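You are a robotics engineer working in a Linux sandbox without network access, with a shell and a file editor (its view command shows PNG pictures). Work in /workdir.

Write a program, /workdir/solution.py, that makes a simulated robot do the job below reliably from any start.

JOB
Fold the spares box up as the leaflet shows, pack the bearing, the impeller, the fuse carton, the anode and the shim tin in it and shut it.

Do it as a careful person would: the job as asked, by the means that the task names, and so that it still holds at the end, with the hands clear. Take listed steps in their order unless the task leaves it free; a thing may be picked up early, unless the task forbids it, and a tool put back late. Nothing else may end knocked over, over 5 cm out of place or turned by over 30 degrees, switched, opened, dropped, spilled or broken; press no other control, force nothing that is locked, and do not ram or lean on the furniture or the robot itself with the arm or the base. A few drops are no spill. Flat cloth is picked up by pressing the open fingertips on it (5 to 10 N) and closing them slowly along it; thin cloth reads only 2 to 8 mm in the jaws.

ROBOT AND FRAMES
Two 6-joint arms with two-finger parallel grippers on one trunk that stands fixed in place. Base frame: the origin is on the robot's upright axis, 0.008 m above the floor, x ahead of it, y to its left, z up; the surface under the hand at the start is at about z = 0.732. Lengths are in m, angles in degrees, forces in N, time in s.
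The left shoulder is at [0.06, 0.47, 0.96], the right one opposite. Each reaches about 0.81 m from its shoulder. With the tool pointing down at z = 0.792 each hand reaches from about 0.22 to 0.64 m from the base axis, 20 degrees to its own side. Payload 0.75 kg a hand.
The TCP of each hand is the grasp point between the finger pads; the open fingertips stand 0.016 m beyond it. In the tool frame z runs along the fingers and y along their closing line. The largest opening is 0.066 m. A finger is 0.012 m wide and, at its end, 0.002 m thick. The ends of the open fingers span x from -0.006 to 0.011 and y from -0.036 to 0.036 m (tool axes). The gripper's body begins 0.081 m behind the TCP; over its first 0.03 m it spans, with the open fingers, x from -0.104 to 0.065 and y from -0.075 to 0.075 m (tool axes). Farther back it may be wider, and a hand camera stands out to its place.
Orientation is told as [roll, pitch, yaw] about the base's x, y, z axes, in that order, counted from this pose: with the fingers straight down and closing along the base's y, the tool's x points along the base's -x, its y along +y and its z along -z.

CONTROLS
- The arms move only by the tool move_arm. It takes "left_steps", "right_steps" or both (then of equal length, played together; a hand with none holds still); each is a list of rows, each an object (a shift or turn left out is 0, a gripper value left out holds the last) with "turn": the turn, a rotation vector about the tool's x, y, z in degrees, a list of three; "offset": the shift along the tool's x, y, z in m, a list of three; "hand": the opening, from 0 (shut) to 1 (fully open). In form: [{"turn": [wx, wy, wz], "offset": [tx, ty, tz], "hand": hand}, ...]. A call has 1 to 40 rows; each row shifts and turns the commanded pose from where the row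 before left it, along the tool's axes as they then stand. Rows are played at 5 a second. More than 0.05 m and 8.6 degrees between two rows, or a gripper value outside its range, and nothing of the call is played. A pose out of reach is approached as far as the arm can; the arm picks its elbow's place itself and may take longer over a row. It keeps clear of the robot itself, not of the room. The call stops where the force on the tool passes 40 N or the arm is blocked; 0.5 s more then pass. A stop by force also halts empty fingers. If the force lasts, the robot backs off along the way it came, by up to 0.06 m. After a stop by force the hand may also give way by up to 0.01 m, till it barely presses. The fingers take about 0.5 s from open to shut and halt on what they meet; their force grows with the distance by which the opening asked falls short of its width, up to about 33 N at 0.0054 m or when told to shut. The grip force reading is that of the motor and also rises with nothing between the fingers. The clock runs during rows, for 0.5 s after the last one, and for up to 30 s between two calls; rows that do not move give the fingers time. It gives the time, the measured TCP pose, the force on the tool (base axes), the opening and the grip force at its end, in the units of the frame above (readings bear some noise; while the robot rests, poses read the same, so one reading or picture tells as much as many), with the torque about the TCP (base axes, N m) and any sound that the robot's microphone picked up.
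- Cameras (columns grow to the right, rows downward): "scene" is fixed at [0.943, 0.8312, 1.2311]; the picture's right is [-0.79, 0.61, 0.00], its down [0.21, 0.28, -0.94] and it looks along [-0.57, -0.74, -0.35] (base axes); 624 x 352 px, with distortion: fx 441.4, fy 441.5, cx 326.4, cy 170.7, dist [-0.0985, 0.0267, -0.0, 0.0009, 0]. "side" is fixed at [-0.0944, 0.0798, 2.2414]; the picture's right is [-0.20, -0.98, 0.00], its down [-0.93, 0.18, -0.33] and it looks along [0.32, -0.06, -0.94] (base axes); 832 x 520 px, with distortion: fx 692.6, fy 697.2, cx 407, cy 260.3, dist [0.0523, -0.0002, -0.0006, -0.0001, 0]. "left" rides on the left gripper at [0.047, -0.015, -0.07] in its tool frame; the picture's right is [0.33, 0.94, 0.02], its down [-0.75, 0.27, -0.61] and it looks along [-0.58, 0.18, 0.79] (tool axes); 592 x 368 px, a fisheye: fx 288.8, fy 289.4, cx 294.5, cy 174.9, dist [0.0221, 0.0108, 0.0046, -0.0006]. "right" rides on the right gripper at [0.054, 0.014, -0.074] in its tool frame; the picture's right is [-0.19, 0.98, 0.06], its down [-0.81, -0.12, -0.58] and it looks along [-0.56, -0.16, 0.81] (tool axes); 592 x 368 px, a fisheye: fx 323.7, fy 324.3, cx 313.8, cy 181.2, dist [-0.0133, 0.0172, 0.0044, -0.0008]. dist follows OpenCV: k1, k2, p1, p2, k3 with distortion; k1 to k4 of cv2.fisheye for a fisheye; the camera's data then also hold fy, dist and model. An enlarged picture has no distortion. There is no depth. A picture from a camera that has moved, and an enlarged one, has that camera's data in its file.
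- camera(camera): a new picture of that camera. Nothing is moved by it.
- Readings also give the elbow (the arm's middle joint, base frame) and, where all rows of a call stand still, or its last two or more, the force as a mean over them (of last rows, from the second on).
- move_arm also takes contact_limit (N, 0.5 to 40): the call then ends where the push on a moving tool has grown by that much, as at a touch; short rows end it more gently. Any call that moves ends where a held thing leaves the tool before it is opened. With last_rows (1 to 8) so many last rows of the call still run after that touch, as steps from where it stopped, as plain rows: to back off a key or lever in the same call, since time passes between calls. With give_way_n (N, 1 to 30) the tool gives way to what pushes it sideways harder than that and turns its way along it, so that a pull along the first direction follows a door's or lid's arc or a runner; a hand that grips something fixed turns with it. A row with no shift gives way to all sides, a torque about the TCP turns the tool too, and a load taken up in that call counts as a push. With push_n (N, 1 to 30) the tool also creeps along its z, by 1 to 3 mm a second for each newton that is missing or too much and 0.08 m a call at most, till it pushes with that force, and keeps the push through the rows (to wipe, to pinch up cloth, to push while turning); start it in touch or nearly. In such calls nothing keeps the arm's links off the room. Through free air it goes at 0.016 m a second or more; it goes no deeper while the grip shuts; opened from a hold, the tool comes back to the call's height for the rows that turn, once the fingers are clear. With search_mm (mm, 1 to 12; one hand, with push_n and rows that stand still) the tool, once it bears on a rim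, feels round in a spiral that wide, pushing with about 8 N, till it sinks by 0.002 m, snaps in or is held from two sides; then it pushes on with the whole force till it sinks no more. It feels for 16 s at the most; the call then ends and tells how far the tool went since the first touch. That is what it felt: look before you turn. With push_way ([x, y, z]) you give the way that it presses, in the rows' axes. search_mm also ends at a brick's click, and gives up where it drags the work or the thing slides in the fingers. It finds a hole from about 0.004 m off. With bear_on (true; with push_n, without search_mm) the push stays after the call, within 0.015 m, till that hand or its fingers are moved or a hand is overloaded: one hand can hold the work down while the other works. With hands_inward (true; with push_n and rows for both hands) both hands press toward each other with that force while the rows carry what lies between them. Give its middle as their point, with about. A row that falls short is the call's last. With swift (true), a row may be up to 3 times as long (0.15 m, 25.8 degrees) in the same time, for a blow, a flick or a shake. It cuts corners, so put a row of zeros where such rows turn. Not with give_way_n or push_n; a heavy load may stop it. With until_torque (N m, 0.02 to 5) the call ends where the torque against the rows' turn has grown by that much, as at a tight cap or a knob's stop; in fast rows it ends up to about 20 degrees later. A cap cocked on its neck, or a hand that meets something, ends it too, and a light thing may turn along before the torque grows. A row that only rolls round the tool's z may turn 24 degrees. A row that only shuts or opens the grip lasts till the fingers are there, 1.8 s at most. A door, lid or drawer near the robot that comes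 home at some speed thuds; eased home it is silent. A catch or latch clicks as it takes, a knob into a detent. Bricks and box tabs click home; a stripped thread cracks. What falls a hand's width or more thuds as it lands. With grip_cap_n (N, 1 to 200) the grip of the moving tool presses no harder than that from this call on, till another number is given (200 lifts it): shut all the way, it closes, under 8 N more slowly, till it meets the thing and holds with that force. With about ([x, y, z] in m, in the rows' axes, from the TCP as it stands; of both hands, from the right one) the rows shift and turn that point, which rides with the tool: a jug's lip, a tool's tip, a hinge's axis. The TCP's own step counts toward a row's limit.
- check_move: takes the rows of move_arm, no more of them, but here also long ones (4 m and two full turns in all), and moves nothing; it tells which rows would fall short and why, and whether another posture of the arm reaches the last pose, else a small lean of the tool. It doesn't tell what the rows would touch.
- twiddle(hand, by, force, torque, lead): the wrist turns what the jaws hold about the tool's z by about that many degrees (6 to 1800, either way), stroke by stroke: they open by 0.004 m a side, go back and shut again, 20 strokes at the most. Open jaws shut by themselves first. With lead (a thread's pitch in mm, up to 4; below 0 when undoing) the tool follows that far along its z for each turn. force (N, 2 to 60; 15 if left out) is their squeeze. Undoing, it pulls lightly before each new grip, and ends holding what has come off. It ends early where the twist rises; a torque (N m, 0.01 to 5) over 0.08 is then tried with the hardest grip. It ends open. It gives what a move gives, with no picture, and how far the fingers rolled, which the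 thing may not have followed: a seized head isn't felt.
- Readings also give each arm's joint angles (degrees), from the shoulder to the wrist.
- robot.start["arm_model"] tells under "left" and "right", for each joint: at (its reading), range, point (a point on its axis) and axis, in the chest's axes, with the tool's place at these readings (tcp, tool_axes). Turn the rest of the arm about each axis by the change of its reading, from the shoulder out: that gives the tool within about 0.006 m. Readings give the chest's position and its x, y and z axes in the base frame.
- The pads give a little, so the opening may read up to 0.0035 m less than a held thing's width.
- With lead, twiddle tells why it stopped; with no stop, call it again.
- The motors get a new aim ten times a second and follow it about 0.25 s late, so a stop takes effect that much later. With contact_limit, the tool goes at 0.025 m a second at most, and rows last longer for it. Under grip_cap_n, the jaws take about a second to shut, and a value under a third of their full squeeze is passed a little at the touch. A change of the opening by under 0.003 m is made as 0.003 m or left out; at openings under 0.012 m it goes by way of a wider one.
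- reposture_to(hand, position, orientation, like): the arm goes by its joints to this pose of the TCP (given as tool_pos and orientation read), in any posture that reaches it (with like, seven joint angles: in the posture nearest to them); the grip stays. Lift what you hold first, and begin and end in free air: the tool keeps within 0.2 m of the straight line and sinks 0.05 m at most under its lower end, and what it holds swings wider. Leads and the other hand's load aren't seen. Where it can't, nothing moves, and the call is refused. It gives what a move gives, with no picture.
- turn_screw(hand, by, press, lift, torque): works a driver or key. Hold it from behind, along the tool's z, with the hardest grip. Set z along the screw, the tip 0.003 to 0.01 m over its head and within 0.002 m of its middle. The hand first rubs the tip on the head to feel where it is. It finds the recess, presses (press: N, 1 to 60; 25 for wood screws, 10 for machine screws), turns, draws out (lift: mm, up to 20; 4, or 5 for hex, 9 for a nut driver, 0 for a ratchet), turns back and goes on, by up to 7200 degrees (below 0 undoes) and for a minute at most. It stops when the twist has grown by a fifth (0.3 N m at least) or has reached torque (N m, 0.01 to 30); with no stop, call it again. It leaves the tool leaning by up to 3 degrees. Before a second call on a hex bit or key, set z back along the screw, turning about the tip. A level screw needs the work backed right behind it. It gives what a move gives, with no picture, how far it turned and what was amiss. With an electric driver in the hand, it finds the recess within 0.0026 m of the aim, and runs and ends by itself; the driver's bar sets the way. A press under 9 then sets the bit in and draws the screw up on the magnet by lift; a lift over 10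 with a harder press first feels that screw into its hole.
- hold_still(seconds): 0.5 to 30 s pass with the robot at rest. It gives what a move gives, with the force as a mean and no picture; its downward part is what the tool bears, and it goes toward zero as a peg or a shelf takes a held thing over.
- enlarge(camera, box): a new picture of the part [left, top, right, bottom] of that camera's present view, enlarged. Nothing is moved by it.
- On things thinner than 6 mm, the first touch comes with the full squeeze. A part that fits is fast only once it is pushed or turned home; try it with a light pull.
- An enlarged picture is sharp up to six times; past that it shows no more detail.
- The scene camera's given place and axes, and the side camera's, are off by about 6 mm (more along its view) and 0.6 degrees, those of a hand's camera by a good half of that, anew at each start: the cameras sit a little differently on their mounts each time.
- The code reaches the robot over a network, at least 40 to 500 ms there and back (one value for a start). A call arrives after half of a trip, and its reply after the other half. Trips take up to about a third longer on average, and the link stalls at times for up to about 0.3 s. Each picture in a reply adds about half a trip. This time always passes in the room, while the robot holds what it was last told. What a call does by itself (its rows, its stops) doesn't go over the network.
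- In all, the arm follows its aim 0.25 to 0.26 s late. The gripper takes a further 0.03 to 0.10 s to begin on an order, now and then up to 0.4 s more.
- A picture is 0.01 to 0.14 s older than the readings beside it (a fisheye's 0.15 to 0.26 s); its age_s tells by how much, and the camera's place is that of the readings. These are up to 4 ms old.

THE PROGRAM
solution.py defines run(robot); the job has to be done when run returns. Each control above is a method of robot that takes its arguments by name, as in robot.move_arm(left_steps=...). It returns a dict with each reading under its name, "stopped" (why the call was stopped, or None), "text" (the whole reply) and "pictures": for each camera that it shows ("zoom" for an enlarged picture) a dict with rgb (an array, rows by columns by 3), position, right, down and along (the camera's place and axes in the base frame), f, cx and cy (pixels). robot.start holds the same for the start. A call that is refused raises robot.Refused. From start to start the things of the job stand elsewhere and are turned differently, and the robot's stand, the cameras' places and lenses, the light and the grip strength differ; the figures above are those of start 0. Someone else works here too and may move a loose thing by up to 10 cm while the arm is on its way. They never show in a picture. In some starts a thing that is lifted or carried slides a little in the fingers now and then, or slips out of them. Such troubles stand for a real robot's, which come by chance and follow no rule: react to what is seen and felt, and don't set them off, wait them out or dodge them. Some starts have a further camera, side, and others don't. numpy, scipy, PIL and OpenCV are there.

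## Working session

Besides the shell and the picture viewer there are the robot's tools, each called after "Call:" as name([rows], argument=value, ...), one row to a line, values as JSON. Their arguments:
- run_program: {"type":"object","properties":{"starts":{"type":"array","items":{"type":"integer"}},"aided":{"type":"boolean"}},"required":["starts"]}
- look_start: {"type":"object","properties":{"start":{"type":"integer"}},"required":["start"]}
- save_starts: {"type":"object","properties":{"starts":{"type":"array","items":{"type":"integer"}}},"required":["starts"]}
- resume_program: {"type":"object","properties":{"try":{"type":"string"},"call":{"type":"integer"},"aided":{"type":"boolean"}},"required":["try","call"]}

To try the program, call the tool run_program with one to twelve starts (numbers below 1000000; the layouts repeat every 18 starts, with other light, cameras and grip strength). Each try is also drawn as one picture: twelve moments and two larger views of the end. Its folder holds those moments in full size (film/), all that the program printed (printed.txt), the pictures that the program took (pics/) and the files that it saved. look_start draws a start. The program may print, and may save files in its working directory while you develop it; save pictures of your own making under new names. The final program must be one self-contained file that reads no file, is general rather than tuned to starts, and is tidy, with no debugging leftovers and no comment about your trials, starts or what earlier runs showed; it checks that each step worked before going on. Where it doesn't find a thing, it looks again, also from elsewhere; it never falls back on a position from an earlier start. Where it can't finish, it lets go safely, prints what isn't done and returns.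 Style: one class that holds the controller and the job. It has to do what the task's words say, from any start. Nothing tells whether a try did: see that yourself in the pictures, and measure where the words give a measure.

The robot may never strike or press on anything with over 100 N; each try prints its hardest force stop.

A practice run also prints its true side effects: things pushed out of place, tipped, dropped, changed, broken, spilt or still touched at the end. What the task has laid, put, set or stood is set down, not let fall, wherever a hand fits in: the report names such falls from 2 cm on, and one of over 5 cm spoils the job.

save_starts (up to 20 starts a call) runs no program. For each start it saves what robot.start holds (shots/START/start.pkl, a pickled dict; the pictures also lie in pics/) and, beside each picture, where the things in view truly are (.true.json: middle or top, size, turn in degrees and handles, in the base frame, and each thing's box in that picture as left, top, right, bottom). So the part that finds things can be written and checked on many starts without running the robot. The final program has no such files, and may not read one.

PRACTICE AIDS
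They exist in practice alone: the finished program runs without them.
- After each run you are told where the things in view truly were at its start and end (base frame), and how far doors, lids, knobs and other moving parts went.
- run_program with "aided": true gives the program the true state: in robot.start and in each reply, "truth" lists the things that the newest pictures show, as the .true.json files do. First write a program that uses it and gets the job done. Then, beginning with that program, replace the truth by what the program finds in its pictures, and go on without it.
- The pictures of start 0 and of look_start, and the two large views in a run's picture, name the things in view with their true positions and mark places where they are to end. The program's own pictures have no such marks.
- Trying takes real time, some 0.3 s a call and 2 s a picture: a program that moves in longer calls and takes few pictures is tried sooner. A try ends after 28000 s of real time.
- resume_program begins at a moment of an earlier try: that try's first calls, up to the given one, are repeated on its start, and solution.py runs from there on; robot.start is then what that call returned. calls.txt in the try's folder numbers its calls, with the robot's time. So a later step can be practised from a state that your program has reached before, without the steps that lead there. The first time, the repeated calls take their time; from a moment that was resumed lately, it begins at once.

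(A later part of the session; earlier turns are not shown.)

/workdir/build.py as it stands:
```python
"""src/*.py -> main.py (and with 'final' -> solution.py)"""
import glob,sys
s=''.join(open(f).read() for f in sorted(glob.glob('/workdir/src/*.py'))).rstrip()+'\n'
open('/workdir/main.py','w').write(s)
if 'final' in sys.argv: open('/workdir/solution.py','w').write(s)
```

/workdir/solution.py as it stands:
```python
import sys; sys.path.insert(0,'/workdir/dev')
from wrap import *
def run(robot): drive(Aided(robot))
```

```bash
cd /workdir && cat src/b_motion.py src/c_see.py src/d_look.py
```

```text
class SparesBox:
    """The controller and the job. A step that goes wrong raises RuntimeError."""

    def __init__(self, robot):
        self.robot, self.reply = robot, robot.start
        self.aim, self.sent = {}, {}  # joint angles meant, and joint angles commanded for them
        self.way = {hand: np.zeros(6) for hand in HANDS}  # the way each joint moved last
        self.trim = {hand: 0 for hand in HANDS}  # extra shoulder command of a pressing hand
        self.adrift = set(HANDS)  # hands whose commanded pose is known only roughly
        self.clicks = 0
        self.zero = {hand: np.zeros(6) for hand in HANDS}  # true joint angles less their readings
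        self.mount = {hand: np.eye(4) for hand in HANDS}  # true place of each camera in its given one
        self.backlash = {hand: np.array([.1, 0, 0, .23, .15, .65]) for hand in HANDS}
        self.seats, self.colours = {}, {}  # each camera's given place on its hand, and the tints it sees
        self.busy = None  # a hand that has to stay where it is, though it neither grips nor presses
        self.box, self.leaflet, self.table, self.spares = None, None, None, {}
        self.angles = dict.fromkeys(PANELS, 0.)

    # ------------------------------------------------------------ moving

    def call(self, name, **arguments):
        reply = getattr(self.robot, name)(**arguments)
        if "left_tool_pos" in reply:
            self.reply = reply
        self.clicks += sum(line.count("click") for line in reply["text"].splitlines() if line.startswith("heard"))
        return reply

    def opening(self, hand):
        return 1000 * self.reply[hand + "_opening"]

    def read_pose(self, hand):
        roll, pitch, heading = self.reply[hand + "_orientation"]
        place = 1000 * np.array(self.reply[hand + "_tool_pos"])
        return at(*place) @ rz(heading) @ ry(pitch) @ rx(roll) @ ry(180) @ TCP_TO_HAND

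    def slack_side(self, hand, q):
        """Which flank of its backlash each joint lies on."""
        return np.tanh(lag(hand, q, self.way[hand]) / .1)

    def true_joints(self, hand):
        q = joints(hand, self.read_pose(hand))
        return q + self.zero[hand] + self.backlash[hand] * self.slack_side(hand, q)

    def reached(self, hand):
        return inv(self.box) @ forward(hand, self.true_joints(hand))

    def aimed(self, hand):
        return inv(self.box) @ forward(hand, self.aim[hand])

    def command(self, hand, q):
        read = q - self.zero[hand] - self.backlash[hand] * self.slack_side(hand, q)
        return read - lag(hand, q, self.way[hand]) + [0, self.trim[hand], 0, 0, 0, 0]

    def anchor(self, hand, q):
        """Give the arm an absolute command in free air, since rows only tell changes."""
        tcp = forward(hand, q) @ inv(TCP_TO_HAND)
        orientation = Rotation.from_matrix((tcp @ ry(180))[:3, :3]).as_euler("xyz", degrees=True)
        self.call("reposture_to", hand=hand, position=(tcp[:3, 3] / 1000).tolist(), orientation=orientation.tolist(),
                  like=np.insert(q * JOINT_SIGN[hand], 2, 0).tolist())
        self.sent[hand], self.way[hand] = q, np.zeros(6)
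        self.aim[hand] = q + self.zero[hand] + lag(hand, q, self.way[hand])
        self.adrift.discard(hand)

    def rows_to(self, hand, command, opening):
        whole = to_vector(inv(forward(hand, self.sent[hand])) @ forward(hand, command))
        count = 1 + int(max(norm(whole[:3]) / 45, norm(whole[3:]) / 8))
        tcps = forward(hand, np.linspace(self.sent[hand], command, count + 1)) @ inv(TCP_TO_HAND)
        self.sent[hand] = command
        grip = {} if opening is None else {"hand": float(np.clip(opening / JAWS, 0, 1))}
        return [{"offset": (v[:3] / 1000).tolist(), "turn": v[3:].tolist(), **grip}
                for v in to_vector(inv(tcps[:-1]) @ tcps[1:])]

    def play(self, hand, path, openings=None, **options):
        """Move through joint angles, a row each, with commands that allow for the joints' lag."""
        waiting = []
        for q, opening in zip(path, np.broadcast_to(openings, len(path))):
            change = q - self.aim[hand]
            way = np.where(np.abs(change) > .01, np.sign(change), self.way[hand])
            if self.trim[hand]:
                way[1] = 1
            reverses = way[1] != self.way[hand][1] and abs(change[1]) > .17
            self.way[hand] = way
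            if reverses:
                waiting.append((self.command(hand, self.aim[hand]), opening))
            waiting.append((self.command(hand, q), opening))
            self.aim[hand] = q
        while waiting:
            rows, owners = [], []
            for index, (command, opening) in enumerate(waiting):
                if len(rows) > 34:
                    break
                rows += self.rows_to(hand, command, opening)
                owners += [index] * (len(rows) - len(owners))
            stopped = self.call("move_arm", **{hand + "_steps": rows}, **options)["stopped"]
            if not stopped:
                waiting = waiting[owners[-1] + 1:]
                continue
            # A stop resets the commands of both hands to where they are.
            for each in HANDS:
                self.sent[each] = joints(each, self.read_pose(each))
                self.adrift.add(each)
            if "left the tool" not in stopped:
                self.aim[hand], self.trim[hand] = self.true_joints(hand), 0
                raise RuntimeError(stopped)
            self.play(OTHER[hand], [self.aim[OTHER[hand]]])
            row = next((int(word) for word in stopped.split() if word.isdigit()), 1)
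            waiting = waiting[owners[min(max(row, 1), len(owners)) - 1]:]

    def go(self, hand, poses, openings=None, step=12, **options):
        """Move in straight lines through poses of the box frame; a list of openings goes with the poses."""
        poses = np.reshape(poses, (-1, 4, 4))
        last, path, marks = self.aimed(hand), [], [0]
        for pose in poses:
            change = to_vector(inv(last) @ pose)
            count = int(max(1, np.ceil(norm(change[:3]) / step - .01), np.ceil(norm(change[3:]) / 6.5)))
            path += [last @ from_vector(change * (i + 1) / count) for i in range(count)]
            marks.append(len(path))
            last = pose
        if np.ndim(openings):
            openings = np.interp(np.arange(len(path)) + 1, marks, np.r_[self.opening(hand), openings])
        path = joints(hand, self.box @ np.array(path))
        if self.joint_room(hand, path).min() < -18 or np.abs(np.diff([self.aim[hand], *path], axis=0)).max() > 60:
            raise RuntimeError(f"the {hand} hand does not reach")
        self.play(hand, path, openings, **options)

    def grip(self, hand, opening, force=200):
        self.play(hand, [self.aim[hand]], opening, grip_cap_n=force)
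        return self.opening(hand)

    def set_press(self, hand, force):
        """Press down by the shoulder alone from the next move on; a lower Cartesian aim would drag the card."""
        lever = norm((forward(hand, self.aim[hand])[:3, 3] - SHOULDER[hand])[:2])
        self.trim[hand] = force * lever / SHOULDER_STIFFNESS + .3 if force else 0

    def press(self, hand, force):
        self.set_press(hand, force)
        self.play(hand, [self.aim[hand]])

    def rise(self, hand, height, opening=None):
        self.set_press(hand, 0)
        pose = self.aimed(hand)
        if pose[2, 3] < height - 8:
            self.go(hand, at(z=height - pose[2, 3]) @ pose, opening, step=20)

    # ------------------------------------------------------------ planning

    def joint_room(self, hand, q):
        read = q - self.zero[hand]
        return 3 * np.minimum(read - JOINT_LOW, JOINT_HIGH - read).min(-1)

    def leaflet_distance(self, points):
        width, height = LEAFLET_SIZE
        return beyond(apply(inv(self.leaflet @ ry(LEAFLET_LEAN)), points), (0, -width / 2, -20), (200, width / 2, height))

    def room(self, hand, q, opening=JAWS, alone=True, off_box=False, loaded=False):
        """Least margin of the arm at these joint angles: to its limits, the robot, the top and what stands there."""
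        centres, radii = balls(hand, q, opening, loaded)
        height = centres[..., 2] - self.box[2, 3]
        commanded, _ = balls(hand, q - self.zero[hand], opening, loaded)
        gaps = [beyond(centres, *PLATE) - 4, beyond(commanded, *PLATE) - 18,
                np.where(np.arange(len(radii)) < 8, np.inf, height)]
        if self.leaflet is not None:
            gaps.append(self.leaflet_distance(centres))
        for place in self.spares.values():
            gaps.append(np.maximum(norm(centres[..., :2] - place[:2, 3]) - 28, height - 21))
        if off_box:
            gaps.append(box_distance(apply(inv(self.box), centres), self.angles, PIECES[1:]))
        margin = np.minimum((np.min(gaps, 0) - radii).min(-1), self.joint_room(hand, q))
        return margin if alone else np.minimum(margin, self.gap_to_other(hand, centres, radii) - 10)

    def gap_to_other(self, hand, centres, radii):
        others, sizes = balls(OTHER[hand], self.aim[OTHER[hand]], self.opening(OTHER[hand]))
        return ((norm(centres[..., None, :] - others) - sizes).min(-1) - radii).min(-1)

    def merits(self, hand, paths, boxes, opening=JAWS, **context):
        """Margin of each path (choices, poses) with the box at each place, less a little for later choices."""
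        q = joints(hand, boxes[..., None, None, :, :] @ paths)
        margin = self.room(hand, q, opening, **context).min(-1)
        wraps = np.abs(np.diff(q, axis=-2)).max((-1, -2), initial=0) > 150
        return np.minimum(margin, 25) - 100 * wraps - np.linspace(0, 5, len(paths))

    def choose(self, hand, paths, opening=JAWS):
        """The variant of a stroke that leaves the arm the most room; the other hand makes way if it is free."""
        other = OTHER[hand]
        free = not self.trim[other] and self.busy != other and self.opening(other) > 15
        merits = self.merits(hand, paths, self.box, opening, alone=free)
        require(merits.max() > -15, f"there is no room for the {hand} hand")
        path = paths[merits.argmax()]
        if free and self.gap_to_other(hand, *balls(hand, joints(hand, self.box @ path), JAWS)).min() < 45:
            self.park(other)
        return path

    def choose_hand(self, paths):
        hand = max(HANDS[::-1], key=lambda each: self.merits(each, paths, self.box).max())
        return hand, self.choose(hand, paths)

    def travel(self, hand, pose, opening=JAWS):
        """Go to a pose of the box frame by the shortest route through free air; an opening of None keeps the grip."""
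        self.set_press(hand, 0)
        start, end = forward(hand, self.aim[hand]), self.box @ pose
        routes = []
        for lift in (0, 25, 55, 95, 145, 200):
            high_start, high_end = (at(z=max(start[2, 3], end[2, 3]) + lift - each[2, 3]) @ each for each in (start, end))
            for via in ([high_start], [high_end], [high_start, high_end], [high_start, HOME[hand], high_end]):
                stops = joints(hand, np.array([start, *via, end]))
                path = np.vstack([np.linspace(a, b, 1 + int(np.ceil(norm((b - a) * [2, 2, 1.5, 1, 1, 1]) / 7)))[1:]
                                  for a, b in zip(stops, stops[1:])] + [stops[-1:]])
                margin = self.room(hand, path, max(opening or 0, self.opening(hand)), alone=False, off_box=True,
                                   loaded=opening is None)
                margin = np.minimum(margin, forward(hand, path)[:, 2, 3] - self.box[2, 3] - 15)
                routes.append((len(path) + (np.maximum(22 - margin, 0) ** 2).sum() / 10, path))
        if hand in self.adrift:
            try:
                self.anchor(hand, self.sent[hand])
            except self.robot.Refused:
                pass
        self.play(hand, min(routes, key=lambda route: route[0])[1], opening)

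    def park(self, hand):
        if norm(forward(hand, self.aim[hand])[:3, 3] - HOME[hand][:3, 3]) > 30:
            self.travel(hand, inv(self.box) @ HOME[hand])

    # ------------------------------------------------------------ seeing

    def snap(self, hand):
        """A picture of the hand's camera, with what is needed to place it."""
        picture = dict(self.call("camera", camera=hand)["pictures"][hand])
        u, _, v = np.linalg.svd(np.column_stack([picture["right"], picture["down"], picture["along"]]))
        given = at(*1000 * np.array(picture["position"]))
        given[:3, :3] = u @ v
        q = joints(hand, self.read_pose(hand))
        self.seats[hand] = inv(self.read_pose(hand)) @ given
        picture.update(hand=hand, q=q, slack=self.slack_side(hand, q), opening=self.opening(hand), seat=self.seats[hand])
        return picture

    def camera(self, picture):
        hand = picture["hand"]
        q = picture["q"] + self.zero[hand] + self.backlash[hand] * picture["slack"]
        return forward(hand, q) @ picture["seat"] @ self.mount[hand]

    def fingers(self, picture):
        """Mask of the hand's own fingers."""
        mask = np.zeros(picture["rgb"].shape[:2], "u1")
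        for g in SIDES:
            corners = (FINGER_HULL + [0, picture["opening"] / 2, 0]) * [1, g, 1]
            corners = np.linspace(corners[:, None], corners[None], 5).reshape(-1, 3)
            pixels = project(picture, apply(inv(picture["seat"] @ self.mount[picture["hand"]]), corners))
            cv2.fillConvexPoly(mask, cv2.convexHull(pixels.round().astype("i4")), 1)
        return grow(mask, 7)

    @staticmethod
    def tints(picture):
        """Smoothed picture, its redness (against green) and its warmth (red against blue)."""
        smooth = cv2.GaussianBlur(picture["rgb"].astype("f4"), (0, 0), .8) + 4
        return smooth, np.log(smooth[..., 0] / smooth[..., 1]), np.log(smooth[..., 0] / smooth[..., 2])

    def learn_colours(self, picture):
        """How the top and the card look to this camera: the two tints that fill the work area."""
        smooth, redness, warmth = self.tints(picture)
        rows, columns = np.nonzero(~self.fingers(picture) & (smooth.max(2) > 50))
        x, y, _ = on_plane(self.camera(picture), rays(picture, np.c_[columns, rows]), self.box[2, 3]).T
        near = (x > 200) & (x < 480) & (np.abs(y) < 400)
        rows, columns = rows[near], columns[near]
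        red = redness[rows, columns]
        top, card = np.percentile(red, [10, 90])
        for _ in range(5):
            is_card = red > (top + card) / 2
            top, card = np.median(red[~is_card]), np.median(red[is_card])
        self.colours[picture["hand"]] = top, card, np.median(warmth[rows, columns][is_card])

    def label(self, picture):
        """Add masks of card and top to a picture, and the rays to the edges between them."""
        smooth, redness, warmth = self.tints(picture)
        top_red, card_red, card_warmth = self.colours[picture["hand"]]
        share, clear = (redness - top_red) / (card_red - top_red), ~self.fingers(picture)
        card = grow(shrink(clear & (share > .6) & (warmth > .6 * card_warmth) & (smooth[..., 0] > 42), 3), 3)
        top = clear & (share < .3) & (smooth[..., 1] > 30)
        rows, columns = np.nonzero(card & ~shrink(card, 3) & grow(shrink(top, 3), 11) & shrink(clear, 9))
        keep = slice(None, None, 1 + len(rows) // 450)
        rows, columns = rows[keep], columns[keep]
        signal = smooth[..., 0] - .7 * np.exp(top_red) * smooth[..., 1]
        across = unit(np.stack([cv2.Sobel(signal, -1, i, 1 - i, ksize=5)[rows, columns] for i in (1, 0)], -1))
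        samples = np.c_[columns, rows][:, None] + np.arange(-3, 3.01, .25)[:, None] * across[:, None]
        profile = map_coordinates(signal, [samples[..., 1], samples[..., 0]], mode="nearest")
        steepest = samples[np.arange(len(samples)), np.gradient(profile, axis=1).argmax(1)]
        edges = rays(picture, steepest)
        picture.update(card=card, top=top, clear=clear, edges=edges, outward=unit(rays(picture, steepest - across) - edges))
        return picture

    def from_above(self, picture, image, points):
        """Values of an image at points (rows, columns, 3) of the base frame; 0 outside it."""
        pixels = project(picture, apply(inv(self.camera(picture)), points)).astype("f4")
        return cv2.remap(image.astype("f4"), pixels[..., 0], pixels[..., 1], cv2.INTER_LINEAR)

    def search(self, evidence, template, angles, cell):
        """Where a template, drawn for each angle, best matches a map of the top."""
        xs, ys = np.arange(-200, 1000, cell), np.arange(-800, 800, cell)
        seen = evidence(np.stack(np.broadcast_arrays(xs, ys[:, None], self.box[2, 3]), -1)).astype("f4")
        half = 390 // cell
        offsets = cell * np.arange(-half, half + 1)
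        drawn = template(np.stack(np.broadcast_arrays(offsets, offsets[:, None], 0), -1)).astype("f4")
        matches = []
        for angle in angles:
            turned = cv2.warpAffine(drawn, cv2.getRotationMatrix2D((half, half), -angle, 1), drawn.shape)
            score = cv2.matchTemplate(seen, turned, cv2.TM_CCORR) / np.abs(drawn).sum()
            row, column = np.unravel_index(score.argmax(), score.shape)
            matches.append((score.max(), at(xs[column + half], ys[row + half], self.box[2, 3]) @ rz(angle)))
        return max(matches, key=lambda match: match[0])

    def search_blank(self, pictures):
        def evidence(points):
            return np.clip(sum(self.from_above(p, p["card"] * 1. - p["top"], points) for p in pictures), -1, 1)

        def template(points):
            distance = box_distance(points, {})
            return 2. * (distance < 0) - (distance < 40)

        return self.search(evidence, template, range(-60, 61, 3), 5)[1]

    def locate_camera(self, picture, blank):
        """Fit the camera's pose over the flat blank; tells whether the outline matched."""
        guess, spread = inv(blank) @ self.camera(picture), np.array([20, 20, 20, 4, 4, 4])
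        x, slopes, misses = fit_outline([picture], lambda v: ([inv(guess @ from_vector(v))], {}), spread)
        doubt = 2 * inv(slopes.T @ slopes + np.diag(.1 / spread ** 2)) + np.diag([.4, .4, .4, .15, .15, .15]) ** 2
        picture.update(over_blank=guess @ from_vector(x), weight=np.linalg.cholesky(inv(doubt)).T)
        return len(misses) > 80 and np.mean(np.abs(misses) < 1) > .8

    def fingertips(self, pictures):
        """Rays to the corners of the open fingertips, which stay dark in all pictures of one camera."""
        first = pictures[0]
        light = np.percentile([picture["rgb"].max(2) for picture in pictures], 70, axis=0)
        corners = []
        for g in SIDES:
            tip, inner = project(first, apply(inv(first["seat"]), np.array([TIP_CORNER, (12, 38, 5)]) * [1, g, 1]))
            left, top = tip.round().astype(int) - 35
            patch = light[top:top + 70, left:left + 70]
            dark = np.argwhere(patch < np.mean(np.percentile(patch, [2, 70])))[:, ::-1] + [left, top]
            corners.append(dark[np.argsort(dark @ (inner - tip))[:14]].mean(0))
        return rays(first, corners)

    def calibrate(self, pictures, tips=()):
        """Joint offsets, backlash, camera mounts and the blank's place from located pictures of the blank."""
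        prior = np.r_[np.zeros(12), .1, 0, 0, .23, .15, .65]
        spread = np.r_[[3] * 6, 4, 4, 4, .45, .45, .45, .05, .01, .01, .1, .1, .3]
        height = self.box[2, 3]

        def misses(x):
            self.box = at(*x[:3]) @ rz(x[3])
            parts = [[(x[2] - height) / 10]]
            for hand, v in zip(HANDS, x[4:].reshape(2, -1)):
                self.zero[hand], self.mount[hand], self.backlash[hand] = v[:6], from_vector(v[6:12]), v[12:]
                parts.append((v - prior) / spread)
            parts += [p["weight"] @ to_vector(inv(self.box @ p["over_blank"]) @ self.camera(p)) for p in pictures]
            for hand, sights in zip(HANDS, tips):
                corners = apply(inv(self.seats[hand] @ self.mount[hand]), TIP_CORNER * np.array([(1, g, 1) for g in SIDES]))
                parts.append((corners - sights * norm(corners)[:, None]).ravel() / .8)
            return np.concatenate(parts)

        now = [np.r_[self.zero[hand], to_vector(self.mount[hand]), self.backlash[hand]] for hand in HANDS]
        fit = least_squares(misses, np.r_[self.box[:3, 3], yaw(self.box), now[0], now[1]], loss="soft_l1",
                            f_scale=2, x_scale=np.r_[10, 10, 10, 2, spread, spread], max_nfev=30)
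        return np.median(np.abs(misses(fit.x)[37:]))

    def calibration_poses(self, hand, taken, count):
        """Views of the blank whose postures differ most from each other and from those taken."""
        random = np.random.default_rng(0)
        n = 3000
        turned = tool(0, 0, 0, random.uniform(-35, 25, n), random.uniform(-15, 50, n) * (1 if hand == LEFT else -1),
                      random.uniform(-180, 180, n))
        poses = at(random.uniform(-150, 150, n), random.uniform(-220, 280, n), random.uniform(50, 130, n)) @ turned
        corners = np.vstack(prisms(np.eye(4), {}))
        corners = corners[(np.abs(corners[:, 0]) > 125) | (corners[:, 1] < -184) | (corners[:, 1] > 300)]
        corners = corners[apply(self.box, corners)[:, 0] > PLATE[1, 0] + 20]
        columns, rows = np.moveaxis(project(taken[0], apply(inv(poses @ taken[0]["seat"]), corners)), -1, 0)
        in_view = map_coordinates(taken[0]["clear"] * 1., [rows, columns], order=0)
        both_sides = np.minimum(in_view @ (corners[:, 0] > 0), in_view @ (corners[:, 0] < 0))
        q = joints(hand, self.box @ poses)
        good = (self.room(hand, q, alone=False) > 30) & ((self.box @ poses @ taken[0]["seat"])[:, 0, 3] > 220)
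        shown = in_view.sum(1) + 2 * np.minimum(both_sides, 8)
        good &= shown >= np.percentile(shown[good], 70)
        poses, q = poses[good], q[good] * [2.5, 2, 1.5, 1, 1, .6]
        known, picks = [p["q"] * [2.5, 2, 1.5, 1, 1, .6] for p in taken], []
        for _ in range(min(count, len(q))):
            picks.append(norm(q[:, None] - np.array(known)).min(1).argmax())
            known.append(q[picks[-1]])
        return poses[sorted(picks, key=lambda i: q[i, 5])]

    def find_leaflet(self, pictures):
        """The leaflet's foot: the front edge of the strip of the top that paper hides from every view."""
        def evidence(points):
            papers = []
            for p in pictures:
                blue = self.tints(p)[0][..., 2]
                papers.append(p["clear"] & ~p["top"] & ~p["card"] & (blue > 1.2 * np.median(blue[p["top"]])))
            hidden = sum(self.from_above(p, paper, points) for p, paper in zip(pictures, papers))
            bare = sum(self.from_above(p, shrink(p["top"], 3), points) for p in pictures)
            return (hidden - 3 * bare) / (hidden + 3 * bare + .5)

        def template(points):
            depth, along = points[..., 0], np.abs(points[..., 1]) - LEAFLET_SIZE[0] / 2
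            return np.where((depth > 0) & (along < 0), 1, -1) * (np.abs(depth) < 15) * (along < 40)

        score, foot = self.search(evidence, template, np.arange(-45, 60.), 3)
        return foot if score > .25 else None

    def find_table(self, pictures):
        """Edges (outward normal, offset) of the part of the top that has been seen."""
        points = np.stack(np.broadcast_arrays(np.arange(0, 900, 5), np.arange(-800, 800, 5)[:, None], self.box[2, 3]), -1)
        votes = sum(self.from_above(p, p["top"] * 3. - p["clear"], points) for p in pictures)
        seen = np.vstack([points[grow(shrink(votes > 0, 9), 9)], *prisms(self.box, {})])
        return ConvexHull(seen[:, :2]).equations

    def survey(self):
        """Find the blank and the leaflet, and calibrate both arms on the blank's outline."""
        self.box = at(z=732)
        for hand in HANDS:
            self.anchor(hand, joints(hand, HOME[hand]))
        pictures, located = [], []
        for hand, g in ((LEFT, 1), (RIGHT, -1)):
            own = []
            for x, y, heading in ((420, 330, 0), (400, 110, -10), (260, 80, 0), (280, 330, -25)):
                self.travel(hand, inv(self.box) @ tool(x, g * y, 1000, 0, g * 8, g * heading))
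                own.append(self.snap(hand))
            self.learn_colours(own[2])
            blank = self.search_blank([self.label(picture) for picture in own])
            located += [picture for picture in own if self.locate_camera(picture, blank)]
            pictures += own
        if len({picture["hand"] for picture in located}) < 2:
            raise RuntimeError("the blank is not to be seen")
        self.box = blank
        self.calibrate(located)
        self.leaflet = self.find_leaflet(pictures)
        for hand in HANDS:
            for pose in self.calibration_poses(hand, [p for p in pictures if p["hand"] == hand], 9):
                self.travel(hand, pose)
                pictures.append(self.label(self.snap(hand)))
                if self.locate_camera(pictures[-1], self.box):
                    located.append(pictures[-1])
            self.park(hand)
            self.calibrate(located)
        located = [picture for picture in pictures if self.locate_camera(picture, self.box)]
        tips = [self.fingertips([picture for picture in pictures if picture["hand"] == hand]) for hand in HANDS]
        require(len(located) > 9 and self.calibrate(located, tips) < 1.5, "the blank's outline does not match")
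        self.leaflet, self.table = self.find_leaflet(pictures), self.find_table(pictures)
        require(self.leaflet is not None, "the leaflet is not to be seen")
        self.find_spares(pictures)


    def view(self, hand, target, direction, distance):
        """A picture of a point of the box frame, from as near that direction as the arm easily gets."""
        random = np.random.default_rng(0)
        back = unit(unit(np.array(direction, float)) + random.normal(0, .2, (600, 3)))
        cameras = (at(*(target + distance * random.uniform(.9, 1.2, (600, 1)) * back).T)
                   @ rz(atan2(back[:, 1], back[:, 0])) @ ry(180 + np.degrees(np.arccos(back[:, 2])))
                   @ rz(random.uniform(-180, 180, 600)) @ rx(-10))
        poses = cameras @ inv(self.seats[hand])
        q = joints(hand, self.box @ poses)
        margin = np.minimum(self.room(hand, q, alone=False, off_box=True), poses[:, 2, 3] - 25)
        others, sizes = balls(OTHER[hand], self.aim[OTHER[hand]], JAWS)
        sightline = apply(self.box, np.linspace(target, cameras[:, :3, 3], 7, axis=1))
        hidden = (norm(sightline[:, :, None] - others) - sizes).min((1, 2)) < 15
        costs = (3 * np.maximum(25 - margin, 0) + 60 * norm(back - unit(np.array(direction, float))) + 40 * hidden
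                 + .1 * norm(q - self.aim[hand]))
        self.travel(hand, poses[costs.argmin()])
        return self.label(self.snap(hand))

    def views_of(self, hand, panel):
        """Two pictures of a panel, from directions that show both its angle and the box's place."""
        frames = panel_frames(self.angles)
        middle = apply(frames[panel], dict(PIECES[::-1])[panel]).mean(0)
        own = 1 if hand == LEFT else -1
        return [self.view(hand, .8 * middle, direction, 220) for direction in ((.25, .35 * own, 1), (-.5, .8 * own, 1))]
```

```bash
cd /workdir && cat src/e_job.py; cat dev/wrap.py; cat dev/lg
```

```text
    # ------------------------------------------------------------ placing the box

    def place_costs(self, boxes, strokes, gap):
        """How badly the strokes and the box itself lack room with the box at each place."""
        costs = 0
        for hands, paths, opening in strokes:
            few = paths[:, np.unique(np.linspace(0, paths.shape[1] - 1, 7).round().astype(int))]
            merit = np.max([self.merits(hand, few, boxes, opening).max(-1) for hand in np.atleast_1d(hands)], 0)
            costs = costs + np.maximum(14 - merit, 0) ** 2
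        outline = stretches(np.eye(4), self.angles)[::7, 0]
        for share in (.5, 1):
            points = apply(self.box + share * (boxes - self.box), outline)
            margin = np.minimum(self.leaflet_distance(points), beyond(points, PLATE[0] + (0, 0, 765), PLATE[1])).min(-1)
            costs += 3 * np.maximum(12 * share - margin, 0) ** 2
        for place in self.spares.values():
            costs += .3 * np.maximum(gap - norm(points[..., :2] - place[:2, 3]).min(-1), 0) ** 2
        corners = apply(boxes, PIECES[0][1])[..., :2] @ self.table[:, :2].T + self.table[:, 2]
        return costs + np.maximum(corners.max((-1, -2)) + (55 if self.angles["near side"] < 45 else 15), 0) ** 2

    def make_room(self, strokes, gap=40):
        """Shift the box to where the strokes can be made, `gap` from the spares, unless it is there already."""
        random = np.random.default_rng(0)
        for _ in range(3):
            best, cost = self.box, self.place_costs(self.box[None], strokes, gap)[0] - 60
            for spread in (1, .6, .35, .2, .1) if cost > 0 else ():
                x, y, angle = random.normal(0, spread * np.array([[35], [80], [14]]), (3, 70))
                boxes = at(x, y) @ best @ rz(angle)
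                costs = self.place_costs(boxes, strokes, gap) + .2 * norm(to_vector(inv(self.box) @ boxes))
                if costs.min() < cost:
                    best, cost = boxes[costs.argmin()], costs.min()
            if best is self.box:
                return
            (self.carry if self.clicks else self.drag)(inv(self.box) @ best)

    def drag(self, move):
        """Slide the blank under two fingertips."""
        self.let_go()
        paths = holding((0,), (20,), (0, -15, 15, -30, 30), (-90, 90))
        paths = np.concatenate([paths, at(*4 * unit(move[:3, 3])) @ move @ paths[:, -1:]], 1)
        hand, path = self.choose_hand(paths)
        self.hold(hand, path[None, :-1], 8)
        self.go(hand, path[-1], step=6)
        self.box = self.box @ move
        self.rise(hand, 75)
        self.look(hand)

    def carry(self, move):
        """Lift the box a little by its front wall and set it down elsewhere."""
        self.let_go()
        self.park(LEFT)
        on = self.take_wall(move)
        self.go(RIGHT, [at(z=12) @ on, at(z=12) @ move @ on, move @ on], step=8)
        self.box = self.box @ move
        self.grip(RIGHT, 30)
        self.rise(RIGHT, 75)
        self.look(RIGHT)

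    def hold(self, hand, paths, force=22):
        """Pin the box down with both open fingertips, unless that hand is doing so."""
        if self.trim[hand] and hand not in self.adrift:
            return
        self.rise(hand, 75)
        path = self.choose(hand, paths)
        self.travel(hand, path[0])
        self.go(hand, path[1:], step=20)
        self.press(hand, force)

    def take_wall(self, move=np.eye(4)):
        """The right hand grips the finished front wall so that it can make that move with it."""
        above, on, _ = self.choose(RIGHT, np.concatenate([wall_grip(), move @ wall_grip()[:, 1:]], 1), 30)
        self.travel(RIGHT, above, 30)
        self.go(RIGHT, on, step=15)
        require(5 < self.grip(RIGHT, 0) < 14, "the front wall is not in the jaws")
        return on

    def take_sheet(self):
        require(.8 < self.grip(LEFT, 0) < 6, "the card is not in the jaws")

    # ------------------------------------------------------------ folding

    def prise(self, panel):
        """Lift a flat panel far enough that it stays off the top."""
        for roll in (-2.8, -4.2, -1.5, -3.5, -5.5, -.5):
            if self.angles[panel] > 7:
                return
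            self.let_go()
            hand, path = self.choose_hand(straddle(panel))
            poses, openings = straddle_stroke(panel, path[0], roll)
            self.travel(hand, poses[0])
            self.go(hand, poses[1:3], step=15)
            self.press(hand, 26)
            if self.grip(hand, 53, 12) > 55:
                self.go(hand, poses[3:-5], openings[3:-5])
            self.set_press(hand, 4)
            self.grip(hand, self.opening(hand) + 6, 12)
            if np.allclose(self.aimed(hand), poses[-6], atol=.1):
                self.go(hand, poses[-5:], openings[-5:])
            self.rise(hand, 75, JAWS)
            self.look(hand, **{panel: 14})
        require(self.angles[panel] > 7, f"the {panel} does not come off the top")

    def fold_side(self, g):
        side, pin = SIDES[g] + " side", holding((-15 * g,), (55,), (30, 40), (-90, 90))
        self.make_room([(HANDS, straddle(side), JAWS), (LEFT, pin, JAWS), (RIGHT, side_sweep(g), JAWS)])
        self.prise(side)
        self.hold(LEFT, pin)
        path = self.choose(RIGHT, side_sweep(g, self.angles[side]))
        self.travel(RIGHT, path[0])
        self.go(RIGHT, path[1:], grip_cap_n=200)
        self.let_go()
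        self.look(RIGHT, **{side: 75})
        require(self.angles[side] > 64, f"the {side} has not stayed up")

    def fold_front_ear(self, g):
        side, ear = SIDES[g] + " side", SIDES[g] + " front ear"
        pin = holding((0,), (45,), (28, 38), (90, -90))
        self.make_room([(RIGHT, ear_sweep(each, -1), JAWS) for each in SIDES]
                       + [(LEFT, pin, JAWS), (HANDS, straddle("wall top"), JAWS), (RIGHT, wall_lift(), 40),
                          (LEFT, side_grip(), 30), (RIGHT, roll_over(), JAWS)])
        self.hold(LEFT, pin)
        path = self.choose(RIGHT, ear_sweep(g, -1))
        self.travel(RIGHT, path[0])
        self.go(RIGHT, path[1:])
        self.look(RIGHT, **{ear: 78, side: 72})
        require(self.angles[ear] > 62, f"the {ear} has not stayed in")

    def raise_front_wall(self):
        self.prise("wall top")
        self.hold(LEFT, holding((0,), (45,), (28, 38), (90,)))
        path = self.choose(RIGHT, wall_lift(), 40)
        self.travel(RIGHT, path[0], 40)
        self.go(RIGHT, path[1:], step=9, grip_cap_n=200)
        self.let_go()
        self.look(RIGHT, **{"front wall": 45, "wall top": 15})
        require(self.angles["front wall"] > 28, "the front wall has not stayed up")

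    def roll_front_wall(self):
        path = self.choose(LEFT, side_grip())
        self.travel(LEFT, path[0])
        self.go(LEFT, path[1:])
        self.take_sheet()
        self.press(LEFT, 9)
        path, openings = self.choose(RIGHT, roll_over()), ROLL_OVER[:, 6] - ROLL_OVER[:, 7]
        self.travel(RIGHT, path[0])
        for rows, force in ((slice(1, 6), 200), (slice(6, 10), 12), (slice(10, 18), 200), (slice(18, 19), 200),
                            (slice(19, None), 200)):
            self.go(RIGHT, path[rows], openings[rows], step=6, grip_cap_n=force)
        doubled = 5 < self.opening(RIGHT) < 13
        self.grip(RIGHT, 30)
        self.let_go()
        require(doubled, "the inner wall has not come down")
        self.angles.update(FRONT_FOLDED)
        self.look(RIGHT)

    def seat_tabs(self):
        """Pinch the double wall and rock it, which draws the inner wall down, till its tabs click."""
        if self.clicks:
            return
        on = self.take_wall()
        for rock in (9, 9, 12, 12, 15, 15, 15, 15):
            self.grip(RIGHT, 18)
            if self.clicks:
                break
            self.go(RIGHT, at(z=-7) @ on)
            self.grip(RIGHT, 0, 12)
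            self.go(RIGHT, at(0, -78.4, 15) @ rx(-np.linspace(3, rock, 3)) @ at(0, 78.4, -22) @ on)
        self.grip(RIGHT, 30)
        self.go(RIGHT, [on, at(z=55) @ on], step=20)
        self.look(RIGHT)
        require(self.clicks, "the tabs have not clicked")

    def fold_back_ear(self, g):
        ear, lid = SIDES[g] + " back ear", lid_frame(36, 2)
        self.make_room([(LEFT, stroke, 45) for each in SIDES for stroke in
                        (ear_sweep(each, 1), ear_pinch(each), wing_lift(each, lid), wing_pinch(each, lid))]
                       + [(RIGHT, wall_grip(), 30), (RIGHT, BACK_PIN, JAWS), (LEFT, lid_lift(), 30)])
        self.hold(RIGHT, holding((0,), (-45,), (-20, -30), (-90, 90)))
        if self.angles[ear] < 55:
            path = self.choose(LEFT, ear_sweep(g, 1))
            self.travel(LEFT, path[0])
            self.go(LEFT, path[1:])
            self.angles[ear] = 70
        path, openings = self.choose(LEFT, ear_pinch(g), 45), EAR_PINCH[:, 3]
        self.travel(LEFT, path[0], openings[0])
        self.go(LEFT, path[1:], openings[1:], step=15, grip_cap_n=200)
        doubled = 4.5 < self.grip(LEFT, 0) < 11
        self.grip(LEFT, 14)
        self.go(LEFT, [*path[-2:1:-1], at(0, -20) @ path[0]], [*openings[-2:1:-1], openings[0]], step=15)
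        self.look(LEFT, **{ear: 92})
        require(doubled, f"the {ear} was not pressed flat")

    def raise_back_wall(self):
        self.let_go()
        path = self.choose(LEFT, lid_lift(), 30)
        self.travel(LEFT, path[0])
        on = self.take_wall(tipped(20))
        self.go(RIGHT, tipped(20) @ on)
        try:
            self.go(LEFT, path[1:3], step=20)
            self.take_sheet()
            self.go(RIGHT, tipped(8) @ on)
            self.go(LEFT, path[3])
        finally:
            self.go(RIGHT, on)
        self.grip(RIGHT, 30)
        self.hold(RIGHT, holding((0,), (35,), (-25, -35), (-90, -70)), 25)
        self.go(LEFT, path[4:-1], step=20)
        self.grip(LEFT, 40)
        self.go(LEFT, path[-1], step=20)
        self.rise(RIGHT, 75)
        self.look(LEFT, **{"back wall": 36, "lid": 2})
        require(self.angles["back wall"] > 20, "the back wall has not stayed up")

    def open_lid(self):
        return lid_frame(self.angles["back wall"], self.angles["lid"])

    def look_at_lid(self, **expected):
        self.look(LEFT, **expected, **{name: self.angles[name] for name in ("back wall", "lid")})

    def fold_wing(self, g):
        wing = SIDES[g] + " wing"
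        if self.angles[wing] < 25:
            self.hold(RIGHT, BACK_PIN, 27)
            path = self.choose(LEFT, wing_lift(g, self.open_lid(), self.angles[wing]), 20)
            self.travel(LEFT, path[0], 45)
            self.go(LEFT, path[1], step=20)
            self.take_sheet()
            self.go(LEFT, path[2:-1])
            self.grip(LEFT, 22)
            self.go(LEFT, path[-1], step=20)
            self.look_at_lid(**{wing: 40})
        self.hold(RIGHT, BACK_PIN, 27)
        path, openings = self.choose(LEFT, wing_pinch(g, self.open_lid()), 30), WING_PINCH[:, 3]
        self.travel(LEFT, path[0], openings[0])
        self.go(LEFT, path[1], step=20)
        self.go(LEFT, path[2:], openings[2:], step=6, grip_cap_n=200)
        self.grip(LEFT, 0)
        self.grip(LEFT, 16)
        self.go(LEFT, path[-2:3:-1], openings[-2:3:-1] + 10)
        self.go(LEFT, path[0] @ inv(path[1]) @ path[4], step=20)
        self.look_at_lid(**{wing: 90})
        require(self.angles[wing] > 81, f"the {wing} has not stayed in")

    def fold_flap(self):
        self.hold(RIGHT, BACK_PIN, 27)
        path = self.choose(LEFT, flap_fold(self.angles["back wall"], self.angles["lid"], self.angles["flap"]), 20)
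        self.travel(LEFT, path[0], 45)
        self.go(LEFT, path[1], step=20)
        self.take_sheet()
        self.go(LEFT, path[2:-1])
        self.grip(LEFT, 26)
        self.go(LEFT, path[-1], step=20)
        self.rise(RIGHT, 75)
        self.look_at_lid(flap=53)
        require(self.angles["flap"] > 38, "the flap has not stayed in")

    # ------------------------------------------------------------ packing and shutting

    def plan_packing(self, name, place):
        """The hand, its opening, the grasp and the pose in the box that leave the most room."""
        length, width, _ = SPARES[name]
        free = [slot for slot in SLOTS
                if all(norm((self.box @ slot - other)[:2, 3]) > 45 for other in self.spares.values())] or [SLOTS[-1]]
        headings = range(0, 360, 30 if length == width else 90)
        above, plans = at(z=np.array([8, 60])), []
        for hand, pitch, span in product(HANDS, PITCHES, {width, length}):
            choices = [(heading, roll) for roll in (0, 10, -10, 20, -20) for heading in headings
                       if length == width or bool(heading % 180) == (span == length)]
            starts = np.array([inv(self.box) @ place @ grasp(heading, pitch, roll) for heading, roll in choices])
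            rooms = self.merits(hand, above @ starts[:, None], self.box, min(span + 22, JAWS), off_box=True)
            rooms = np.minimum(rooms, 16) - [.6 * abs(roll) for _, roll in choices]
            ends = np.array([slot @ grasp(heading, pitch) for slot in free for heading in range(0, 360, 15)])
            fits = self.merits(hand, above @ ends[:, None], self.box, span + 6, off_box=True)
            fits = np.minimum(fits, 8) + .02 * fits - 5 * (norm(ends[:, :2, 3]) < 20)
            merit = rooms.max() + 1.5 * fits.max() - abs(pitch) / 8 - 15 * (span > width)
            plans.append((merit, hand, span, starts[rooms.argmax()], ends[fits.argmax()]))
        return max(plans, key=lambda plan: plan[0])[1:]

    def pack(self, name):
        if name == "bearing":
            self.make_room([(LEFT, lid_push(), 30), (RIGHT, flap_tuck()[0], 45), (RIGHT, wall_grip(), 30)], gap=75)
        place = self.spares.pop(name)
        hand = self.plan_packing(name, place)[0]
        self.park(OTHER[hand])
        place = self.sight(hand, name, place)
        hand, span, start, end = self.plan_packing(name, place)
        self.travel(hand, at(z=50) @ start, min(span + 22, JAWS))
        self.spares[name] = place
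        self.go(hand, start, step=15)
        require(self.grip(hand, 0, SPARES[name][2]) > 12, f"the {name} is not in the jaws")
        self.go(hand, at(z=32) @ start)
        self.travel(hand, at(z=70) @ end, None)
        self.go(hand, [at(z=10) @ end, at(z=-2) @ end])
        self.grip(hand, self.opening(hand) + 8)
        self.go(hand, at(z=65) @ end, step=20)
        self.spares[name] = at(*(self.box @ end @ at(z=7))[:2, 3], self.box[2, 3])
        self.look(hand)

    def shut(self):
        push, back = self.choose(LEFT, lid_push(), 30), self.choose(RIGHT, BACKSTOP)
        self.travel(RIGHT, back[0])
        self.go(RIGHT, back[1])
        self.travel(LEFT, at(0, 60, 10) @ push[0], 0)
        self.go(LEFT, push, np.interp(LID_PUSH[:, 0], [30, 70], [0, JAWS]), grip_cap_n=200)
        self.go(RIGHT, back[0], step=20)
        self.busy = LEFT
        self.look(RIGHT, **{"flap": self.angles["flap"], "lid": 57, "back wall": 90})
        tuck, openings = flap_tuck()
        tuck = self.choose(RIGHT, tuck, 45)
        self.travel(RIGHT, tuck[0], openings[0])
        self.go(RIGHT, tuck[1:], openings[1:], step=5, grip_cap_n=200)
        self.go(LEFT, at(0, 20, 50) @ self.aimed(LEFT))
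        self.busy = None
        self.rise(RIGHT, 110)
        self.look(RIGHT, **{"lid": 92, "back wall": 88, "flap": 87})
        require(self.angles["back wall"] + self.angles["lid"] > 176, "the lid has not stayed shut")

    # ------------------------------------------------------------ the job

    def let_go(self):
        """Open both hands and take them out of the box."""
        self.busy = None
        for hand in HANDS:
            self.set_press(hand, 0)
            if self.opening(hand) < 22:
                self.grip(hand, 26)
            self.rise(hand, 75)

    def steps(self):
        def both(task, step):
            return [(task.format(name), step, g) for g, name in SIDES.items()]

        return [("find the blank", self.survey),
                *both("fold up the {} side", self.fold_side), *both("fold in the {} front ear", self.fold_front_ear),
                ("raise the front wall", self.raise_front_wall), ("roll the front wall over", self.roll_front_wall),
                ("seat the tabs", self.seat_tabs), *both("fold in the {} back ear", self.fold_back_ear),
                ("raise the back wall", self.raise_back_wall), *both("fold in the {} wing", self.fold_wing),
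                ("fold in the flap", self.fold_flap), *[("pack the " + name, self.pack, name) for name in SPARES],
                ("shut the lid", self.shut)]

"""dev subclass: truth logging, checkpoints"""
import sys,pickle,time,traceback; sys.path.insert(0,'/workdir')
from main import *
import main
from PIL import Image
np.set_printoptions(suppress=True,linewidth=200,precision=1)
TN={'left side':'near side','right side':'far side','left front ear':'near front ear','right front ear':'far front ear','left back ear':'near back ear','right back ear':'far back ear','left lid wing':'near wing','right lid wing':'far wing','lid flap':'flap'}
short=lambda n:''.join(w[0] for w in n.split()) if n not in('far wing','near wing','flap') else {'far wing':'fW','near wing':'nW','flap':'fl'}[n]
class Dev(SparesBox):
    def __init__(s,robot,resume=None):
        super().__init__(robot); s.n=0; s.true={}; s.tt={}; s.cams=robot.start['pictures']
        if resume: s.__dict__.update(pickle.load(open(resume,'rb')))
        s.pics=[]; s.shots=[]; s.t0=time.time(); s.logf=open('log.txt','w'); s.eat(robot.start)
    def log(s,*a): print(*a,file=s.logf,flush=True)
    def eat(s,r):
        s.fresh={}
        for t in r.get('truth') or []:
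            s.tt[t['name']]=t
            if 'now' in t: n=t['name'][11:]; s.true[TN.get(n,n)]=s.fresh[TN.get(n,n)]=t['now']
    def err(s):
        t=s.tt.get('spares box')
        if t is None or s.box is None: return ''
        e=apply(inv(s.box),[1000*np.array(t['centre'])])[0]
        return f"@{e[0]:.0f},{e[1]:.0f},{e[2]:.0f},{t['yaw']-yaw(s.box):.0f}"+(f" tilt{t['tilt']}" if t['tilt'] else '')
    def call(s,name,**kw):
        old=dict(s.true); r=super().call(name,**kw); s.n+=1; s.eat(r)
        if name in('move_arm','reposture_to'):
            h=LEFT if 'left_steps' in kw or kw.get('hand')==LEFT else RIGHT
            fs=[f.name for f in traceback.extract_stack() if f.filename.endswith(('main.py','solution.py')) and f.name not in('call','play','run','attempt','<lambda>','work','go')]
            extra=[l[:150] for l in r['text'].split('\n') if not l.startswith(('left','right','time_s','chest')) and l.strip() and 'stopped: None' not in l]
            ch=' '.join(f"{short(k)}{v:.0f}" for k,v in s.fresh.items() if abs(v-old.get(k,0))>=1.5)
            s.log(s.n,h[0],'/'.join(fs[-2:]),s.reached(h)[:3,3].round().astype(int),f"w{s.opening(h):.0f} N{r[h+'_grip_force']:.0f} P{r[h+'_force'][2]:.0f}",ch,s.err(),*extra)
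        return r
    def snap(s,h):
        p=super().snap(h); p.update(n=s.n,true=dict(s.true),tt=dict(s.tt),box=s.box,angles=dict(s.angles)); s.pics.append(p); return p
    def true_box(s):
        P=[];W=[]
        for n,p in(('back wall',(0,81.7)),('front wall',(0,-81.8)),('left side',(-96.6,0)),('right side',(96.6,0))):
            t=s.tt.get('spares box '+n)
            if TN.get(n,n) in s.fresh: P.append(p); W.append(t['pivot'][:2])
        t=s.tt['spares box']; P=np.c_[P+[(0,0)],np.zeros(len(P)+1)]; W=1000*np.array(W+[t['centre'][:2]])
        x=least_squares(lambda x:np.r_[(apply(at(x[0],x[1])@rz(x[2]),P)[:,:2]-W).ravel(),x[2]-t['yaw']],[0,0,0]).x
        return at(x[0],x[1],s.box[2,3])@rz(x[2])
    def sync(s):
        if not s.tt: return
        s.call('hold_still',seconds=.5); s.box=getattr(s,'corr',np.eye(4))@s.true_box(); s.angles.update({k:v for k,v in s.true.items() if k in PANELS})
    def old(s,f):
        d=pickle.load(open(f,'rb')); s.box=d['B'].copy(); s.box[:3,3]*=1000; s.adrift=set(); s.n=d['n']; s.cams=d['cams']
        for h in HANDS:
            for k in('zero','aim','sent'): getattr(s,k)[h]=np.degrees(d[k][h])
            s.way[h]=d['way'][h]; s.trim[h]=np.degrees(d['trim'][h][1]); s.backlash[h]=np.zeros(6)
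    def zoom(s,p=(0,50,40),half=220,cam='scene'):
        c=s.cams[cam]; P=np.array([c['right'],c['down'],c['along']])@(apply(s.box,[p])[0]-1000*np.array(c['position'])); u,v=c['cx']+c['f']*P[0]/P[2],c['cy']+c['f']*P[1]/P[2]; H,W=c['rgb'].shape[:2]; a=half/P[2]*c['f']
        s.show(s.call('enlarge',camera=cam,box=[int(max(0,u-a)),int(max(0,v-a*H/W)),int(min(W,u+a)),int(min(H,v+a*H/W))])['pictures']['zoom']['rgb'])
    def show(s,im):
        s.shots.append(cv2.resize(im,(592,368))); sheet(s.shots,'sheet.png')
    def mark(s,name):
        pickle.dump({k:v for k,v in s.__dict__.items() if k not in('robot','pics','logf','pictures','shots')},open(name+'.pkl','wb'))
        pickle.dump([{k:v for k,v in p.items() if k not in('card','top','clear')} for p in s.pics],open('pics.pkl','wb'))
        s.log('MARK',name,s.n,f"t={s.reply['time_s']:.0f} real={time.time()-s.t0:.0f}")
class Aided(Dev):
    """takes the real pictures but uses the truth"""
    def spare(s,n): t=s.tt[n]; return s.corr@at(*1000*np.array(t['centre'][:2]),s.box[2,3]-1.5)@rz(t['yaw'])
    def find_spares(s,pictures):
        s.call('hold_still',seconds=.5); s.corr=s.box@inv(s.true_box())
        for h,g in((LEFT,1),(RIGHT,-1)):
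            for x,y in((600,260),(600,470),(340,480)): s.view(h,apply(inv(s.box),[(x,g*y,s.box[2,3])])[0],inv(s.box)[:3,:3]@(-.4,0,1),330)
            s.park(h)
        s.spares={n:s.spare(n) for n in SPARES if n in s.tt}
    def sight(s,h,n,place):
        s.view(h,(inv(s.box)@place)[:3,3],inv(s.box)[:3,:3]@(-.3,0,1),210); return s.spare(n)
    def look(s,h,**exp):
        s.angles.update(exp); s.views_of(h,next(iter(exp),'base')); s.sync()
def drive(s,first=0,last=99,tries=2):
    for i,(task,step,*args) in list(enumerate(s.steps()))[first:last]:
        for k in range(tries):
            try: step(*args); break
            except RuntimeError as e:
                s.log('FAIL',e); print(i,str(e)[:70]); s.zoom(); s.let_go(); s.look(RIGHT)
        else: s.mark('end'); return
        s.mark(f's{i}')
def load(run,k,name):
    """offline: state + pictures"""
    import glob,os
    d=glob.glob(f'/workdir/runs/{run:03d}_start{k}')[0]; s=Dev.__new__(Dev); s.__dict__.update(pickle.load(open(f'{d}/{name}.pkl','rb'))); s.logf=sys.stdout
    s.pics=pickle.load(open(d+'/pics.pkl','rb')); s.dir=d; return s
def overlay(s,p,box=None,angles=None):
    im=p['rgb'].copy(); view=inv(s.camera(p))@(s.box if box is None else box)
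    for c in prisms(view,s.angles if angles is None else angles):
        c=c[len(c)//2:]; pts=np.linspace(c,np.roll(c,-1,0),8,axis=1).reshape(-1,3); cv2.polylines(im,[(project(p,pts)*8).astype('i4')],True,(0,0,255),1,cv2.LINE_AA,3)
    if 'edges' in p:
        for u,v in project(p,p['edges']).round().astype(int): im[np.clip(v,0,367),np.clip(u,0,591)]=(255,0,0)
    if s.leaflet is not None:
        c=apply(inv(s.camera(p))@s.leaflet@ry(30),[(0,-210,0),(0,210,0),(0,210,300),(0,-210,300)]); pts=np.linspace(c,np.roll(c,-1,0),20,axis=1).reshape(-1,3); cv2.polylines(im,[(project(p,pts)*8).astype('i4')],True,(255,0,255),1,cv2.LINE_AA,3)
    return im
def sheet(ims,name='/tmp/m.png',n=3,scale=1):
    ims=[cv2.resize(i,None,fx=scale,fy=scale,interpolation=cv2.INTER_AREA) for i in ims]; ims+=[ims[0]*0]*(-len(ims)%n)
    Image.fromarray(np.vstack([np.hstack(ims[k:k+n]) for k in range(0,len(ims),n)])).save(name)
#!/bin/bash
# lg RUN START [from to]
sed -n "${3:-1},${4:-9999}p" /workdir/runs/$(printf %03d $1)_start$2/log.txt | grep -v 'travel\(/anchor\)\? \[[^]]*\] w[0-9]* N[-0-9]* P[-0-9]*  @[-0-9,]*$' | cut -c1-${W:-125} | sed 's/ @-\?0,-\?0,-\?0,-\?0//; s/  */ /g; s/\[ /[/; s/\/go / /; s/stopped in row.*held.*/(lost)/'
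```

```bash
cd /workdir && python3 build.py && cat dev/fake.py && ls runs | tail -3 && df -h . | tail -1
```

```text
"""kinematic stand-in for the robot (no physics): replays hand pictures rendered from the model"""
import sys,os,pickle; sys.path.insert(0,'/workdir/dev')
from wrap import *
class Fake:
    class Refused(Exception): pass
    def __init__(s,k=9):
        s.start=pickle.load(open(f'/workdir/shots/{k}/start.pkl','rb')); s.start['text']=''; b=SparesBox(s); s.T={h:b.read_pose(h)@inv(TCP_TO_HAND) for h in HANDS}; s.w={h:.066 for h in HANDS}; s.seat={}; s.t=0; s.least=.0055
        for h in HANDS:
            p=s.start['pictures'][h]; C=at(*1000*np.array(p['position'])); C[:3,:3]=np.column_stack([p['right'],p['down'],p['along']]); s.seat[h]=inv(s.T[h])@C
        s.box=at(381,-103,742.6)@rz(20.6)
    def state(s):
        r={'text':'','stopped':None,'time_s':s.t,'pictures':{}}
        for h in HANDS:
            r.update({h+'_tool_pos':s.T[h][:3,3]/1000,h+'_orientation':Rotation.from_matrix((s.T[h]@ry(180))[:3,:3]).as_euler('xyz',degrees=True),h+'_opening':max(s.w[h],s.least),h+'_grip_force':10,h+'_force':[0,0,0]})
        return r
    def reposture_to(s,hand,position,orientation,like=None):
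        a,b,c=orientation; s.T[hand]=at(*1000*np.array(position))@rz(c)@ry(b)@rx(a)@ry(180); return s.state()
    def move_arm(s,left_steps=None,right_steps=None,**kw):
        s.least=.03 if kw.get('grip_cap_n') in(25,14,5) else .0055 if 'grip_cap_n' in kw else s.least
        for h,rows in((LEFT,left_steps),(RIGHT,right_steps)):
            assert rows is None or 1<=len(rows)<=40
            for r in rows or []:
                assert norm(np.array(r['offset']))<.05 and norm(np.array(r['turn']))<8.6
                s.T[h]=s.T[h]@from_vector(np.r_[1000*np.array(r['offset']),r['turn']]); s.w[h]=.066*r.get('hand',s.w[h]/.066); s.t+=.2
        s.t+=.8; return s.state()
    def hold_still(s,seconds): return s.state()
    def enlarge(s,camera,box): return {'text':'','pictures':{'zoom':s.start['pictures'][camera]}}
    def camera(s,camera):
        p=dict(s.start['pictures'][camera]); C=s.T[camera]@s.seat[camera]; v,u=np.mgrid[:368,:592]
        d=outside(rays(p,np.c_[u.ravel(),v.ravel()]),prisms(inv(C)@s.box,{})).reshape(368,592)*p['f']; a=np.clip(.5-d,0,1)[...,None]
        p.update(rgb=(a*[200,150,100]+(1-a)*[90,120,95]).astype('u1'),position=C[:3,3]/1000,right=C[:3,0],down=C[:3,1],along=C[:3,2]); r=s.state(); r['pictures']={camera:p}; return r
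if __name__=='__main__':
    import runpy; os.makedirs('/tmp/dry',exist_ok=True); os.chdir('/tmp/dry'); runpy.run_path('/workdir/solution.py')['run'](Fake())
057_start9
058_start9
059_start9
/dev/vda        252G  2.3G   79G   3% /
```

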